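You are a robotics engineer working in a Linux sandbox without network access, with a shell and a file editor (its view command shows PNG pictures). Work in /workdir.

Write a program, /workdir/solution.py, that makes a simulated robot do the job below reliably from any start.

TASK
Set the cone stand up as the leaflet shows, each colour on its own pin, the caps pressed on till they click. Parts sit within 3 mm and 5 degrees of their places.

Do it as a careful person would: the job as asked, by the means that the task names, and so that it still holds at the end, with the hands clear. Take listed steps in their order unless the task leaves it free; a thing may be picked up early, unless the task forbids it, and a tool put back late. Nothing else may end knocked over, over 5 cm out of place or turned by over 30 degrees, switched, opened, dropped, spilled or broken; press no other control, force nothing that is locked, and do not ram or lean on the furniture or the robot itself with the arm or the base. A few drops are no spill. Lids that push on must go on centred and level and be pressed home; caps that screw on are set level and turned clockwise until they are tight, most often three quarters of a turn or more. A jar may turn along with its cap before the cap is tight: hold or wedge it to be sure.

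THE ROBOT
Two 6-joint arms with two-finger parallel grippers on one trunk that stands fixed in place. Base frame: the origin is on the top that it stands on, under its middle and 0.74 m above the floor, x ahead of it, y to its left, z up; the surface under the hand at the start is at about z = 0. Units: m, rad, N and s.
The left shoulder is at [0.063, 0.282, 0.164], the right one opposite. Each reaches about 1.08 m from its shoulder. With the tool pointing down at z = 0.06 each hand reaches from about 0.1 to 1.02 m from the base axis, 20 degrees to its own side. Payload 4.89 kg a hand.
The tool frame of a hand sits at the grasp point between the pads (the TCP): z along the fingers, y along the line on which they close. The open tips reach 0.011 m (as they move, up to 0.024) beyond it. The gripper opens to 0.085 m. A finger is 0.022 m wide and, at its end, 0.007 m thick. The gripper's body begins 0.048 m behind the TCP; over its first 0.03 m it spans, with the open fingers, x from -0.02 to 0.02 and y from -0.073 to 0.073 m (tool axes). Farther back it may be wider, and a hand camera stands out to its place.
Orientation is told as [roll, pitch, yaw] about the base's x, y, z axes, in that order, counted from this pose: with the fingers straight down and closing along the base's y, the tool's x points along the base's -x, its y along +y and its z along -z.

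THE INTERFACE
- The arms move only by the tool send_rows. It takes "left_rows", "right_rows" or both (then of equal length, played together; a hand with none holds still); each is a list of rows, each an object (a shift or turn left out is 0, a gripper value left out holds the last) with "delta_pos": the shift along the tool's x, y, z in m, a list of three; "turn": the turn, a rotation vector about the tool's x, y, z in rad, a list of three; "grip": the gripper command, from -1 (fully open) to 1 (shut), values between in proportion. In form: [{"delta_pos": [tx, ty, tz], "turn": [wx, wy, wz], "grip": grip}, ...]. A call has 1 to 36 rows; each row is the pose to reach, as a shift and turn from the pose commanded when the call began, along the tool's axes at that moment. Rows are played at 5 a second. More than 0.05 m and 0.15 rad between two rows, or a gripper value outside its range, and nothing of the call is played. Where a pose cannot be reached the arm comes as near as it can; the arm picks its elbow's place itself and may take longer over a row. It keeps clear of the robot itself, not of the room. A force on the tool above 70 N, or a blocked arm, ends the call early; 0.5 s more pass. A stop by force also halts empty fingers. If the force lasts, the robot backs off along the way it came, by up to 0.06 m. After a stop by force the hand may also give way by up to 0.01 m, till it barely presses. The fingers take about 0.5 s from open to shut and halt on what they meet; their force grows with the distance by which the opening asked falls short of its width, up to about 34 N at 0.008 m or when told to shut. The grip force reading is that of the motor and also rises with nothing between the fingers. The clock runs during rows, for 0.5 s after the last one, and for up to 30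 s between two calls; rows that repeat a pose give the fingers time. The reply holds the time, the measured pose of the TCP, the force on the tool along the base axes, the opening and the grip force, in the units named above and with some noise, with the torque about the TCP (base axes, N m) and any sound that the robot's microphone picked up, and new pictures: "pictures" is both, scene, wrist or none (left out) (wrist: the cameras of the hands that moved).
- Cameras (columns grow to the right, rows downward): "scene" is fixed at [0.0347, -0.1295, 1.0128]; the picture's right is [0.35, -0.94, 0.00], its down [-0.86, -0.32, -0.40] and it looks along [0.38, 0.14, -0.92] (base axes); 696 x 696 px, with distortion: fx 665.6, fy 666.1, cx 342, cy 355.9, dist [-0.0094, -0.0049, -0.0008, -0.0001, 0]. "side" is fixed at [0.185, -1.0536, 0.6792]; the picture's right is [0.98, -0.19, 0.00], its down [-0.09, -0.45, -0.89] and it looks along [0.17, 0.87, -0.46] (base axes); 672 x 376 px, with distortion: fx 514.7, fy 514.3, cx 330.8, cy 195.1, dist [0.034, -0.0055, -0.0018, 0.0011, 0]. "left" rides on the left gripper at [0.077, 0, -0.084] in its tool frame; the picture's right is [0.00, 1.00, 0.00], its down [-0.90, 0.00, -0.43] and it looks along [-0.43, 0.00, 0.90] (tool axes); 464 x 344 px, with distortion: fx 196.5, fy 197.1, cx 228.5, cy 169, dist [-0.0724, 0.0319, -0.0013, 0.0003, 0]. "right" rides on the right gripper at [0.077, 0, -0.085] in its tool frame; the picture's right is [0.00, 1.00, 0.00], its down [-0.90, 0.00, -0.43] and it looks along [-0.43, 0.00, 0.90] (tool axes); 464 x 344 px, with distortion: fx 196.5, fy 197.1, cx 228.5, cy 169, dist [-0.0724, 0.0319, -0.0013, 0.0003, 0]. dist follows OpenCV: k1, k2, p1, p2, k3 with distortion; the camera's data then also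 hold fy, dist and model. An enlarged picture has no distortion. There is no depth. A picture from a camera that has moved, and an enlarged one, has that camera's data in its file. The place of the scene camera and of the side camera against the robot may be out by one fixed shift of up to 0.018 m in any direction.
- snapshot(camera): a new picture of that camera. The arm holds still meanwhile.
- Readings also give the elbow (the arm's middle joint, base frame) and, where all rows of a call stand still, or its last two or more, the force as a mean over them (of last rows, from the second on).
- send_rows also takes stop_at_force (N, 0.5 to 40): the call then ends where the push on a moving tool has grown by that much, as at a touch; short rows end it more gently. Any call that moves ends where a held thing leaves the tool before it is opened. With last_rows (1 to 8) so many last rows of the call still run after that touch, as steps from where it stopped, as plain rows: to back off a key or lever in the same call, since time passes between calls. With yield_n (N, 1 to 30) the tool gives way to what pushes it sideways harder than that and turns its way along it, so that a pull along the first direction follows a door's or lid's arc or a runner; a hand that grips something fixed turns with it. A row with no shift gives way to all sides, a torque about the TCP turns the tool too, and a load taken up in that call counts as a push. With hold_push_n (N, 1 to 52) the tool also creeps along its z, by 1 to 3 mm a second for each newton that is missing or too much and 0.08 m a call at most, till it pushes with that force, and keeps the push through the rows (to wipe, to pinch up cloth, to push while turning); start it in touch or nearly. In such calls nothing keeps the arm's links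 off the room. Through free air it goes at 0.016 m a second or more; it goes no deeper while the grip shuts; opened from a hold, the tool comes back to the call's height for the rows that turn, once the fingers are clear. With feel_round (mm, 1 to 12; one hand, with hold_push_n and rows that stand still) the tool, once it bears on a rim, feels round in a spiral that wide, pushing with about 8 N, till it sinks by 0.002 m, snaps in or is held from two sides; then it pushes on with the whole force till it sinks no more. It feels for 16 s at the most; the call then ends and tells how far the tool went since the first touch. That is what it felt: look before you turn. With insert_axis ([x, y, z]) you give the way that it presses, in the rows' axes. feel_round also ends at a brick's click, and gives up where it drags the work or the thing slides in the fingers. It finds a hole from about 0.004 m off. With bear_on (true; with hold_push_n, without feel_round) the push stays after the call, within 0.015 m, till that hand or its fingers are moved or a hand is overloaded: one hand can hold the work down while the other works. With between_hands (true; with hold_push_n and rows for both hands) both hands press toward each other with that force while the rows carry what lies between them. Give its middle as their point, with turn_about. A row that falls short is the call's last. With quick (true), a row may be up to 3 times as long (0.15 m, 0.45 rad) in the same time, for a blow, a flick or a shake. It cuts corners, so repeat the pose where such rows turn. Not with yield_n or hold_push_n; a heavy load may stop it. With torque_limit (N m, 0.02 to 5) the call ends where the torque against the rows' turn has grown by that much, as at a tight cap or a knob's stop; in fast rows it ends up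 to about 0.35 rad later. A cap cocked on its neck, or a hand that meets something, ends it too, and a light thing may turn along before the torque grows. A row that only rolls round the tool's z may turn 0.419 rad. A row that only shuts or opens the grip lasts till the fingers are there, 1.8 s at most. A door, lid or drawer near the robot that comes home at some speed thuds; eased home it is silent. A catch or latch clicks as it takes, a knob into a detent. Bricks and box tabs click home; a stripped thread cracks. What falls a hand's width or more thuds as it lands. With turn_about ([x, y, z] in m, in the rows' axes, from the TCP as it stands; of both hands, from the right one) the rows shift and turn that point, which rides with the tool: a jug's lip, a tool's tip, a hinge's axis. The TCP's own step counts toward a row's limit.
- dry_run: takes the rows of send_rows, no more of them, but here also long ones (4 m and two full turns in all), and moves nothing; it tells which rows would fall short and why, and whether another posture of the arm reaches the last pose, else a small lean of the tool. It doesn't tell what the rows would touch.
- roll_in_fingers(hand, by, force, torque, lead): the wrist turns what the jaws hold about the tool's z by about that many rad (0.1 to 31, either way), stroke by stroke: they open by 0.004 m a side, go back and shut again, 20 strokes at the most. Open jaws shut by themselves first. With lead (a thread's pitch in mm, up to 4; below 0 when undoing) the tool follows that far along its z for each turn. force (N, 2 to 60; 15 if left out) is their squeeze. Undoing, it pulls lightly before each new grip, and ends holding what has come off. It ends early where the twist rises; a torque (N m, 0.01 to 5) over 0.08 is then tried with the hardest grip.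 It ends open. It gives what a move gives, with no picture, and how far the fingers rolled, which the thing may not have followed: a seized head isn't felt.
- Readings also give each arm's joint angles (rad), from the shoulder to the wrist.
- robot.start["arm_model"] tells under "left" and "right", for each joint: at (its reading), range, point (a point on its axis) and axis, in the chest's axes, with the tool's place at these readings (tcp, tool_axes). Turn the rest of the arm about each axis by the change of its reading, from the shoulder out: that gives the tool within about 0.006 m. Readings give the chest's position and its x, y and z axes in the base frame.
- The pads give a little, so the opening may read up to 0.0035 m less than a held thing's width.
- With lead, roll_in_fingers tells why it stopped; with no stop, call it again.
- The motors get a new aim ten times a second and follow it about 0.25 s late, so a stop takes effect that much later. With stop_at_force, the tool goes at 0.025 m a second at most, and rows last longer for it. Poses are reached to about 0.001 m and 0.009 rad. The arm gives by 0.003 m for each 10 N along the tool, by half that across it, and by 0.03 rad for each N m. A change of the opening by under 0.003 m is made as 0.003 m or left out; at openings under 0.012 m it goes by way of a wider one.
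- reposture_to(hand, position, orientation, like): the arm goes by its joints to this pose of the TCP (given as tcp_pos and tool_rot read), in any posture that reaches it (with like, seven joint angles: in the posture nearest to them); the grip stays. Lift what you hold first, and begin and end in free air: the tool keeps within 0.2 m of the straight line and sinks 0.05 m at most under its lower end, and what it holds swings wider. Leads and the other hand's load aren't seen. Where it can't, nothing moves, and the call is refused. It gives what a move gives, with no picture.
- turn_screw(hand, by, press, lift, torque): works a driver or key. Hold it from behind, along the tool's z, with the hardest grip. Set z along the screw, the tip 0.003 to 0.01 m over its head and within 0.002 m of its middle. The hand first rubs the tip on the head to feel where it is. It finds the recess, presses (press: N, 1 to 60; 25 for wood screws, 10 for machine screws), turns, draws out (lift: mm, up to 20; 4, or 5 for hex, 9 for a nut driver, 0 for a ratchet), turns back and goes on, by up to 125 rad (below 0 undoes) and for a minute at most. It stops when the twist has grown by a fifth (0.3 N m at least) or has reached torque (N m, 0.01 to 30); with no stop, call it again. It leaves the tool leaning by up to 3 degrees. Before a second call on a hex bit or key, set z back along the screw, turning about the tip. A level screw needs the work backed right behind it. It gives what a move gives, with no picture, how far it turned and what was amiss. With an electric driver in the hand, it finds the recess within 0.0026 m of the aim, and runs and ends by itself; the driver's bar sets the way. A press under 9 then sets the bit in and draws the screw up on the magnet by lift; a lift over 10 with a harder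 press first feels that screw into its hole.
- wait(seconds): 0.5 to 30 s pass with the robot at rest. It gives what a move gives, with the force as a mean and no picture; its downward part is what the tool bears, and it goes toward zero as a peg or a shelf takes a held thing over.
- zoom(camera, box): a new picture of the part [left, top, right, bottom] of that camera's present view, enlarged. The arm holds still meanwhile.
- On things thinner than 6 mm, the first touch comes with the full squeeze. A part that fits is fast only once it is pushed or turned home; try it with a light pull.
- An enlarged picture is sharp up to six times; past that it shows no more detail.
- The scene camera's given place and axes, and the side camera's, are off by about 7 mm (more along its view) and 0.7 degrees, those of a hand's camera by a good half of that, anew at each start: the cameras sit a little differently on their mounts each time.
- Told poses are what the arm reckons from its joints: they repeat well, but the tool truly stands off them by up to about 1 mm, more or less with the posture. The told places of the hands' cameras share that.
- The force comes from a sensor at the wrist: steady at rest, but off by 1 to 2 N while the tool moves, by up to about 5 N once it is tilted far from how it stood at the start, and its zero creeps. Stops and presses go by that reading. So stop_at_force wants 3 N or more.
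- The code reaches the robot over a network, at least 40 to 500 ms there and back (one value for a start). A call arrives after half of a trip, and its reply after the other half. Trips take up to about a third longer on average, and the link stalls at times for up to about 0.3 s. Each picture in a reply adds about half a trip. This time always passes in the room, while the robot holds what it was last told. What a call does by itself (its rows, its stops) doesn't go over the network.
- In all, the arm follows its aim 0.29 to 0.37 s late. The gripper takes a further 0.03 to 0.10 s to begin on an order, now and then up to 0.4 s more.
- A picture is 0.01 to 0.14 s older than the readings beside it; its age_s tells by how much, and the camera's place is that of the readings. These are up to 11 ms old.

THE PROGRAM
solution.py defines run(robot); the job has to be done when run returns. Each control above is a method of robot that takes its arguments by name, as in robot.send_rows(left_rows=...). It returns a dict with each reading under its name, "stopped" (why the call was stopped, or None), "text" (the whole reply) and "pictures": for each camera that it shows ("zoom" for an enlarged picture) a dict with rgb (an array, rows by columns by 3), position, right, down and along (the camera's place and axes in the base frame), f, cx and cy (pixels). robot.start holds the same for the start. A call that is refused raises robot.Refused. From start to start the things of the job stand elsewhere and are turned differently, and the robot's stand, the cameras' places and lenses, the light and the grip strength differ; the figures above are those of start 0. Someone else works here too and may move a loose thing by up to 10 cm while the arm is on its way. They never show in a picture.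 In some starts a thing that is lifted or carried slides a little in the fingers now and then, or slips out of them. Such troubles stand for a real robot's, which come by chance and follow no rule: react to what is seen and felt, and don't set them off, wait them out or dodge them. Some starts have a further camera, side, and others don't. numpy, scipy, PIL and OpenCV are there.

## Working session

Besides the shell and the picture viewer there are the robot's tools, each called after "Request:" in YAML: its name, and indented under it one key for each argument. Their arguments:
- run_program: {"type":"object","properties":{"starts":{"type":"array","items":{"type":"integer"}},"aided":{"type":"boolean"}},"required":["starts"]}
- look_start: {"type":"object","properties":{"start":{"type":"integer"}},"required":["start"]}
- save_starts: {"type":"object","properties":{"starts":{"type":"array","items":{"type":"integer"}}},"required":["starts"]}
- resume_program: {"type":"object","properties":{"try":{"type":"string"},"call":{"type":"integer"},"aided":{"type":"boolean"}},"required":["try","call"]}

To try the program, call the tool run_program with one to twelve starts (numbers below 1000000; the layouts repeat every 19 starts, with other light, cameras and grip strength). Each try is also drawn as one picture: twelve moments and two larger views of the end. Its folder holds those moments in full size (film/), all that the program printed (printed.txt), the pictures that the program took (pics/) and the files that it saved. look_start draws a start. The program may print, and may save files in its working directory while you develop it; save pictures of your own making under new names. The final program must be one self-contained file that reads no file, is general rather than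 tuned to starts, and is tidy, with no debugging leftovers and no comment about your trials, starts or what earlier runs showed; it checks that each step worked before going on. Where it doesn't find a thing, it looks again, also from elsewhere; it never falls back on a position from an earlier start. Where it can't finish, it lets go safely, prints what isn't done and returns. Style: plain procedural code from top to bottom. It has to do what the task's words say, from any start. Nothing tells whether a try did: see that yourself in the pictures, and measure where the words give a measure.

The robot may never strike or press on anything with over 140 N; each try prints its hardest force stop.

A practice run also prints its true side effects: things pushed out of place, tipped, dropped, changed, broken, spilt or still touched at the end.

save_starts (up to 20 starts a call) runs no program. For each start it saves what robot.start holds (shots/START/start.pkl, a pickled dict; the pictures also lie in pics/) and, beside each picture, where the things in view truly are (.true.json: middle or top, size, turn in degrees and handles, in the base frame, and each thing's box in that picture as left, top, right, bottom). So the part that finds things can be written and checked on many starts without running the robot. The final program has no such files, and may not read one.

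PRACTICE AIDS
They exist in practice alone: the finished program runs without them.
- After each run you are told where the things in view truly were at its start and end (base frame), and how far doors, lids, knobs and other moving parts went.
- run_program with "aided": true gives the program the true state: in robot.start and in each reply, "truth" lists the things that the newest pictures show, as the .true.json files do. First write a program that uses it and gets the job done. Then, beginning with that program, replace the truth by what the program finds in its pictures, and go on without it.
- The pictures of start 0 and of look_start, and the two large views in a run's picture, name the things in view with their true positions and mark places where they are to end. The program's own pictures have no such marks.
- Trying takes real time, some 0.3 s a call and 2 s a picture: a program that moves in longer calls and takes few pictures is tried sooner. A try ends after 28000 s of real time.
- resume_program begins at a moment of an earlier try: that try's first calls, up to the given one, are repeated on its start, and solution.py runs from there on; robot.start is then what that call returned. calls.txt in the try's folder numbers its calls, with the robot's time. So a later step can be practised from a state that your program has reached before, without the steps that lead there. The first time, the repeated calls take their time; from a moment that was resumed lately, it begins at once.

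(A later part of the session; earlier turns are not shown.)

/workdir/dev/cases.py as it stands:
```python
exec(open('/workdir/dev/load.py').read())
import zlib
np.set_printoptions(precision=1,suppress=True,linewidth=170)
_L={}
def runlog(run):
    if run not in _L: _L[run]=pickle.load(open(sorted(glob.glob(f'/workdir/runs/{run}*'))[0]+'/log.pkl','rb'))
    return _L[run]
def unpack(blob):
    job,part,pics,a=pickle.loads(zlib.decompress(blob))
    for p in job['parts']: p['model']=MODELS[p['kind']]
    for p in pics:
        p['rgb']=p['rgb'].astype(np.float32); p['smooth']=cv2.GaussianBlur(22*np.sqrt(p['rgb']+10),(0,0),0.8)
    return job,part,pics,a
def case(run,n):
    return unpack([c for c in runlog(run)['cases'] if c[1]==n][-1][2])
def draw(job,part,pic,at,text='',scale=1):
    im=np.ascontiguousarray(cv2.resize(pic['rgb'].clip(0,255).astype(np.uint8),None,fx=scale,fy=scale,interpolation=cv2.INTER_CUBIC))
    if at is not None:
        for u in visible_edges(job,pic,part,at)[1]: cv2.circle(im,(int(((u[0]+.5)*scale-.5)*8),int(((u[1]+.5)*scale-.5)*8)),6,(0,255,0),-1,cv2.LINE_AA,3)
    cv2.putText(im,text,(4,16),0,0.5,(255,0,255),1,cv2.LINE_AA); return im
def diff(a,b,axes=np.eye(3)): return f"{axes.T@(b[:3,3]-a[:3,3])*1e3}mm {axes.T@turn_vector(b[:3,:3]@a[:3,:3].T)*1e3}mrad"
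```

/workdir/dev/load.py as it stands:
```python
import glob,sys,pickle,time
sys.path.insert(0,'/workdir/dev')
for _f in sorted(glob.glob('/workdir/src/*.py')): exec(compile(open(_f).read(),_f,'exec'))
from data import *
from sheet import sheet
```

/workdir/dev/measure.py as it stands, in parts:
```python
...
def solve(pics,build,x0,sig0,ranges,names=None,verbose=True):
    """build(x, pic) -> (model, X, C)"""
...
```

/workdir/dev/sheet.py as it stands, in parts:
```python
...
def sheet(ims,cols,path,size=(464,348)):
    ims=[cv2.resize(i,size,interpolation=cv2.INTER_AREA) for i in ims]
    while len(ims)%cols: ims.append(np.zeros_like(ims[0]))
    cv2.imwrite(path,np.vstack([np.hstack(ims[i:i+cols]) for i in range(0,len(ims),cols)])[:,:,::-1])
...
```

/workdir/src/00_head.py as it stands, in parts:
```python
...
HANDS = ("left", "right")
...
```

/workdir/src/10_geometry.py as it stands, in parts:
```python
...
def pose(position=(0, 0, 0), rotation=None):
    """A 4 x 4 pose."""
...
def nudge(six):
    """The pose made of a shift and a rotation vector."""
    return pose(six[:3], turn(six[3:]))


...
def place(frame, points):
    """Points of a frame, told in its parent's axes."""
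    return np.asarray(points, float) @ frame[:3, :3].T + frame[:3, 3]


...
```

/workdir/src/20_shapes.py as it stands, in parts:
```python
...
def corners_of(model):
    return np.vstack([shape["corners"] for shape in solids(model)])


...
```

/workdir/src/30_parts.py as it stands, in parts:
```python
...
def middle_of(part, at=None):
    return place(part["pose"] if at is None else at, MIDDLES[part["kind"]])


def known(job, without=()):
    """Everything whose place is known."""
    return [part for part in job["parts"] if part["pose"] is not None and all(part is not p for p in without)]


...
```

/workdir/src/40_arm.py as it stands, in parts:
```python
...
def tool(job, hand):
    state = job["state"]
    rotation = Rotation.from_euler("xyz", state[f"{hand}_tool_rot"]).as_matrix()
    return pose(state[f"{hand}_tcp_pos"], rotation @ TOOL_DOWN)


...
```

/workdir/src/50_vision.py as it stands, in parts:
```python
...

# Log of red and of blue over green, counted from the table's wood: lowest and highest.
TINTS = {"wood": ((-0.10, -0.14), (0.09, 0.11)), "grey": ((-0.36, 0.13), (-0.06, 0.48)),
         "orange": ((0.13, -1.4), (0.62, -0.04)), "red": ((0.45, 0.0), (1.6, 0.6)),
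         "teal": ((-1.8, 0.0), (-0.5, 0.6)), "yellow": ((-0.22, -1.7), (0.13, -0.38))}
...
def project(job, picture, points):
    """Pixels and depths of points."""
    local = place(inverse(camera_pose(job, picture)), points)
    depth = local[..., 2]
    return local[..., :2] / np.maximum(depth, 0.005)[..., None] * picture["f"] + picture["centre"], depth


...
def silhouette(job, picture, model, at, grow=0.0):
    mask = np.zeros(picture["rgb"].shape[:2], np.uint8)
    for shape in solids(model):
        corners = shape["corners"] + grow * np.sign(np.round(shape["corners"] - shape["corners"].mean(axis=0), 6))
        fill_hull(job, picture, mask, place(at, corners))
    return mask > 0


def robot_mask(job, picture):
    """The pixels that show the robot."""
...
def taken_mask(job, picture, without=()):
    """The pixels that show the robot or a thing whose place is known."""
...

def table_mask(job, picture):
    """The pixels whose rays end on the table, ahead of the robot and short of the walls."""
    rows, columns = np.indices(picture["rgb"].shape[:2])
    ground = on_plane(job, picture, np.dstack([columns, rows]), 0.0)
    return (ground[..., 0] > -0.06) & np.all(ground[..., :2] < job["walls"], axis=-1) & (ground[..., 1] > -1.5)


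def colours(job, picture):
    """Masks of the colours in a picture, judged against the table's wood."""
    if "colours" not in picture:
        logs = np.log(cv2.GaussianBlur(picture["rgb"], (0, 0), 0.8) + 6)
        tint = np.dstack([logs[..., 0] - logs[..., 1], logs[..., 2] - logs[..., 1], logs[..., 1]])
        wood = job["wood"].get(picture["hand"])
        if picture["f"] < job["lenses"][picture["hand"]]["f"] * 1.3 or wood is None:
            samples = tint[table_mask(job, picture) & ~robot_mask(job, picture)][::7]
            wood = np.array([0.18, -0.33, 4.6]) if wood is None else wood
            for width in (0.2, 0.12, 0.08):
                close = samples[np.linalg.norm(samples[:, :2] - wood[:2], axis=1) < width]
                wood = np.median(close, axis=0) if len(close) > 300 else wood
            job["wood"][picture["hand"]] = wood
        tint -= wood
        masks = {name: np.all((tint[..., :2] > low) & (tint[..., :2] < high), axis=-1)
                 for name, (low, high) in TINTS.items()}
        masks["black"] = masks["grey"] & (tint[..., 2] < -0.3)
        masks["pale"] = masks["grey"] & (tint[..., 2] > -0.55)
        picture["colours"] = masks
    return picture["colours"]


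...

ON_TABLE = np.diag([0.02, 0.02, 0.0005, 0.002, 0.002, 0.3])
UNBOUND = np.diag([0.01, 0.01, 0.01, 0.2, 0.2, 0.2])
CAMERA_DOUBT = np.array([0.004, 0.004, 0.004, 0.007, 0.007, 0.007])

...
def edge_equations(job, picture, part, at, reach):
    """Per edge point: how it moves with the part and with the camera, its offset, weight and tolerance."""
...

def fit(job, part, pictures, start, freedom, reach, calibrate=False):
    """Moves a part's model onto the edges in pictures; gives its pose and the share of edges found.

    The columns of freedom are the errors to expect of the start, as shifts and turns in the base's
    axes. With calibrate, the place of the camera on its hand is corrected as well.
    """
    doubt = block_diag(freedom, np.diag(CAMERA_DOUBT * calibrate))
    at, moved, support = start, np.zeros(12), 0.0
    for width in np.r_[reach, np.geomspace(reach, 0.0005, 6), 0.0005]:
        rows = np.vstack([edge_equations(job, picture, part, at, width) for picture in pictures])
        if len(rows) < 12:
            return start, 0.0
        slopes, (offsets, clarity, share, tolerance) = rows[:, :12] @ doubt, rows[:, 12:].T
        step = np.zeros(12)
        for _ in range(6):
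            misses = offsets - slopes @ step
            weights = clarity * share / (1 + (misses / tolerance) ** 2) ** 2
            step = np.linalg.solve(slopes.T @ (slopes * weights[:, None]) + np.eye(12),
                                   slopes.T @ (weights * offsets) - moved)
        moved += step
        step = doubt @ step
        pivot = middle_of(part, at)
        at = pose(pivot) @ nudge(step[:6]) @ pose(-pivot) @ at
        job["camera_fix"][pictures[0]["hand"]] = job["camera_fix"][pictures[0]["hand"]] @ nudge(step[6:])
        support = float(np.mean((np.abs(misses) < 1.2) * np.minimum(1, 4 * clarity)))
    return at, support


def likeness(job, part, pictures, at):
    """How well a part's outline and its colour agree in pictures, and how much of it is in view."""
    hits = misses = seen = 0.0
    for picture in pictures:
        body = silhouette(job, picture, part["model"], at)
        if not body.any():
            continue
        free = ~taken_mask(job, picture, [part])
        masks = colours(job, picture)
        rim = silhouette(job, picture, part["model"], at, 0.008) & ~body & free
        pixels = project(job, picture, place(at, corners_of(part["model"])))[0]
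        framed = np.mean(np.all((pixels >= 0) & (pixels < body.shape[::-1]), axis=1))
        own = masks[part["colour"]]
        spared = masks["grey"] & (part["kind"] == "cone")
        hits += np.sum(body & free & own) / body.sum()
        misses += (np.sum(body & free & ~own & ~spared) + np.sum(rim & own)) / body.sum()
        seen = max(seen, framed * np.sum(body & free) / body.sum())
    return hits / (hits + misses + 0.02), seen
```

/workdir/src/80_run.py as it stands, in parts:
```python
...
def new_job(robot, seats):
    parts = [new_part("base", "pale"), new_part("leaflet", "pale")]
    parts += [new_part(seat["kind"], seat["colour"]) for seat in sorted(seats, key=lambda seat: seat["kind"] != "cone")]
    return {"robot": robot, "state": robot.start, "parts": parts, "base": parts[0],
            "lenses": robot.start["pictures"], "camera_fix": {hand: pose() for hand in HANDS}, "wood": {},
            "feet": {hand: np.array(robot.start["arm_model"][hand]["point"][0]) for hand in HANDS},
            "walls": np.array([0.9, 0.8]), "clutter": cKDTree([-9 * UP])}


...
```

View /workdir/view/a.png

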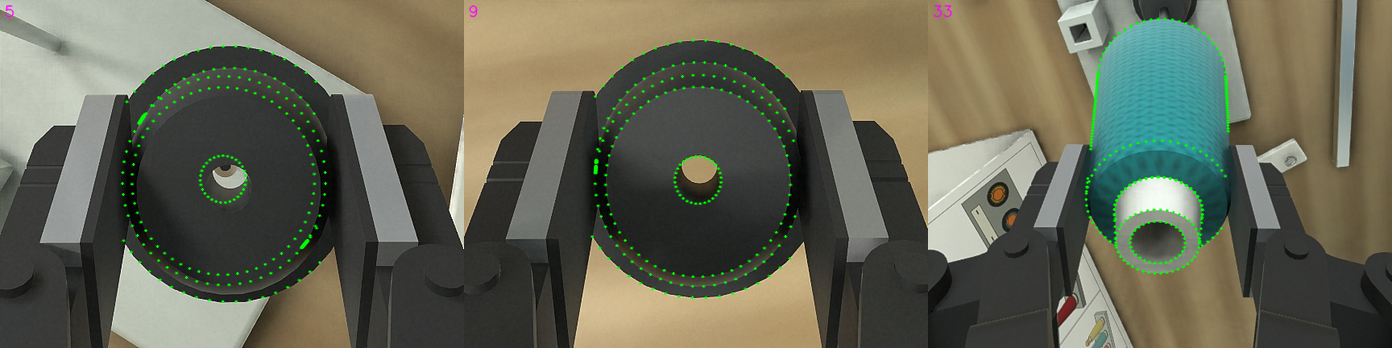

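```bash
cd /workdir && python3 - <<'E'
p='/workdir/src/50_vision.py'; s=open(p).read()
a=s.index('def fit(job'); b=s.index('def likeness')
s=s[:a]+'''def displaced(part, at, six):
    """A part's pose after a shift and a turn about its middle."""
    pivot = middle_of(part, at)
    return pose(pivot) @ nudge(six) @ pose(-pivot) @ at


def fit(job, part, pictures, start, freedom, reach, lead=np.zeros(6), calibrate=False):
    """Moves a part's model onto the edges in pictures.

    The columns of freedom are the errors to expect of the start, as shifts and turns in the base's
    axes, and lead is a first guess at them. With calibrate, the camera's place is corrected as well.
    Gives the pose, the share of edges found, and the errors as found.
    """
    doubt = block_diag(freedom, np.diag(CAMERA_DOUBT * calibrate))
    at, moved, support = displaced(part, start, freedom @ lead), np.r_[lead, np.zeros(6)], 0.0
    for width in np.r_[reach, np.geomspace(reach, 0.0005, 6), 0.0005]:
        rows = np.vstack([edge_equations(job, picture, part, at, width) for picture in pictures])
        if len(rows) < 12:
            return start, 0.0, lead
        slopes, (offsets, clarity, share, tolerance) = rows[:, :12] @ doubt, rows[:, 12:].T
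        step = np.zeros(12)
        for _ in range(6):
            misses = offsets - slopes @ step
            weights = clarity * share / (1 + (misses / tolerance) ** 2) ** 2
            step = np.linalg.solve(slopes.T @ (slopes * weights[:, None]) + np.eye(12),
                                   slopes.T @ (weights * offsets) - moved)
        moved += step
        step = doubt @ step
        at = displaced(part, at, step[:6])
        job["camera_fix"][pictures[0]["hand"]] = job["camera_fix"][pictures[0]["hand"]] @ nudge(step[6:])
        support = float(np.mean((np.abs(misses) < 1.2) * np.minimum(1, 4 * clarity)))
    return at, support, moved[:6]


def hunt(job, part, pictures, start, freedom, reach, tries, enough=0.8):
    """Fits again and again from scattered guesses, so that no wrong edge can hold the model."""
    best = fit(job, part, pictures, start, freedom, reach)
    for index in range(tries):
        if best[1] > enough:
            break
        scatter = job["random"].normal(size=6)
        found = fit(job, part, pictures, start, freedom, reach, best[2] + 0.5 * scatter if index % 2 else scatter)
        if found[1] > best[1] + 0.01:
            best = found
    return best[:2]


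'''+'''def likeness(job, part, pictures, at):
    """How well a part's outline and its colour agree in pictures, and how much of it is in view."""
    hits = misses = seen = 0.0
    for picture in pictures:
        body = silhouette(job, picture, part["model"], at)
        if not body.any():
            continue
        free, masks = free_mask(job, picture, part), colours(job, picture)
        rim = silhouette(job, picture, part["model"], at, 0.008) & ~silhouette(job, picture, part["model"], at, 0.001)
        pixels = project(job, picture, place(at, corners_of(part["model"])))[0]
        framed = np.mean(np.all((pixels >= 0) & (pixels < body.shape[::-1]), axis=1))
        own = masks[part["colour"]]
        foreign = masks["wood"] if part["kind"] == "cone" else ~own
        hits += np.sum(body & free & own) / body.sum()
        misses += (np.sum(body & free & foreign) + np.sum(rim & free & own)) / body.sum()
        seen = max(seen, framed * np.sum(body & free) / body.sum())
    return hits / (hits + misses + 0.02), seen


'''
s=s.replace('''def table_mask(job, picture):''','''def free_mask(job, picture, part):
    """The pixels in which a part can be told by its colour."""
    without = [part] + [job["base"]] * (part["colour"] != "pale")
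    if part is job["base"]:
        without += [other for other in job["parts"] if other["seat"]]
    key = b"".join(other["pose"].tobytes() for other in known(job, without))
    if picture.get("free", (None,))[0] != key:
        picture["free"] = (key, ~taken_mask(job, picture, without))
    return picture["free"][1]


def table_mask(job, picture):''')
a=s.index('        wood = job["wood"].get'); b=s.index('        masks["black"] =')
s=s[:a]+'''        wood = job["wood"][picture["hand"]]
        samples = tint[table_mask(job, picture) & ~robot_mask(job, picture)][::7]
        wide = picture["f"] < job["lenses"][picture["hand"]]["f"] * 1.3
        for width in (0.2, 0.12, 0.08) if wide else (0.08,):
            close = samples[np.linalg.norm(samples[:, :2] - wood[:2], axis=1) < width]
            wood = np.median(close, axis=0) if len(close) > 1000 else wood
        if wide:
            job["wood"][picture["hand"]] = wood
        tint -= wood
        masks = {name: np.all((tint[..., :2] > low) & (tint[..., :2] < high), axis=-1)
                 for name, (low, high) in TINTS.items()}
        masks["orange"] |= (picture["rgb"][..., 0] > 248) & (tint[..., 1] < -0.2)
'''+s[b:]
s=s.replace('''ON_TABLE = np.diag([0.02, 0.02, 0.0005, 0.002, 0.002, 0.3])
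UNBOUND = np.diag([0.01, 0.01, 0.01, 0.2, 0.2, 0.2])
''','''ON_TABLE = np.diag([0.008, 0.008, 0.0005, 0.002, 0.002, 0.1])
UNBOUND = np.diag([0.006, 0.006, 0.008, 0.3, 0.3, 0.3])
''')
s=s.replace('''# Log of red and''','''USUAL_WOOD = np.array([0.18, -0.33, 4.6])

# Log of red and''')
open(p,'w').write(s)
p='/workdir/src/80_run.py'; s=open(p).read()
s=s.replace('''"camera_fix": {hand: pose() for hand in HANDS}, "wood": {},''','''"camera_fix": {hand: pose() for hand in HANDS},
            "wood": {hand: USUAL_WOOD for hand in HANDS}, "random": np.random.default_rng(0), "sounds": [],''')
open(p,'w').write(s)
E
sed -i "s/    for p in job\['parts'\]: p\['model'\]=MODELS\[p\['kind'\]\]/&\n    job.setdefault('random',np.random.default_rng(0))/" dev/cases.py
cat > /tmp/t.py <<'E'
exec(open('/workdir/dev/cases.py').read())
out=[]
for n in (5,9,33,54):
  for rep in range(3):
    job,part,pics,a=case('010',n); T=tool(job,part['hand']); ax=T[:3,:3]; job['random']=np.random.default_rng(rep)
    F=block_diag(ax*(0.004,0.002,0.006),ax*(0.05,0.12,0.05)); t0=time.time()
    at,sup=hunt(job,part,pics,part['pose'],F,0.003,40)
    print(n,round(sup,2),diff(part['pose'],at,ax),'world',diff(part['pose'],at),f'{time.time()-t0:.1f}s')
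  if n in(5,9,33): out+=[draw(job,part,pics[0],at,str(n))]
sheet(out,3,'view/a.png')
E
python3 /tmp/t.py
```

```text
5 0.81 [-1.8  0.8  0.4]mm [-5.4 14.1 -3.4]mrad world [ 0.6  1.3 -1.4]mm [-1.6 15.4 -0.3]mrad 0.8s
5 0.81 [-1.8  0.8  0.4]mm [-5.4 14.1 -3.4]mrad world [ 0.6  1.3 -1.4]mm [-1.6 15.4 -0.3]mrad 0.1s
5 0.81 [-1.8  0.8  0.4]mm [-5.4 14.1 -3.5]mrad world [ 0.6  1.3 -1.4]mm [-1.6 15.4 -0.3]mrad 0.1s
9 0.9 [0.4 1.6 0.5]mm [-4.7 -1.2 -2.8]mrad world [-0.3  1.7 -0.2]mm [ 5.1 -2.2 -0.4]mrad 0.3s
9 0.9 [0.4 1.6 0.5]mm [-4.3 -1.2 -3.3]mrad world [-0.3  1.7 -0.2]mm [ 5.1 -2.2  0.3]mrad 1.0s
9 0.9 [0.4 1.6 0.5]mm [-4.3 -1.2 -3.3]mrad world [-0.3  1.7 -0.2]mm [ 5.1 -2.2  0.2]mrad 1.4s
33 0.91 [-1.6  0.1 10.6]mm [-0.1 -0.2 -0. ]mrad world [  0.3   1.5 -10.6]mm [0.2 0.  0. ]mrad 0.1s
33 0.91 [-1.6  0.1 10.6]mm [-0.1 -0.2  0. ]mrad world [  0.3   1.5 -10.6]mm [ 0.2  0.  -0. ]mrad 0.5s
33 0.91 [-1.6  0.1 10.6]mm [-0.1 -0.2  0.2]mrad world [  0.3   1.5 -10.6]mm [ 0.2  0.  -0.2]mrad 0.5s
54 0.87 [ 0.3  2.7 -0.1]mm [-8.6 -0.3  1.4]mrad world [-2.7  0.4  0.1]mm [ 2.5  8.3 -1.3]mrad 0.0s
54 0.87 [ 0.3  2.7 -0.1]mm [-8.6 -0.3  1.4]mrad world [-2.7  0.4  0.1]mm [ 2.5  8.3 -1.3]mrad 0.0s
54 0.87 [ 0.3  2.7 -0.1]mm [-8.6 -0.3  1.4]mrad world [-2.7  0.4  0.1]mm [ 2.5  8.3 -1.3]mrad 0.0s
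```

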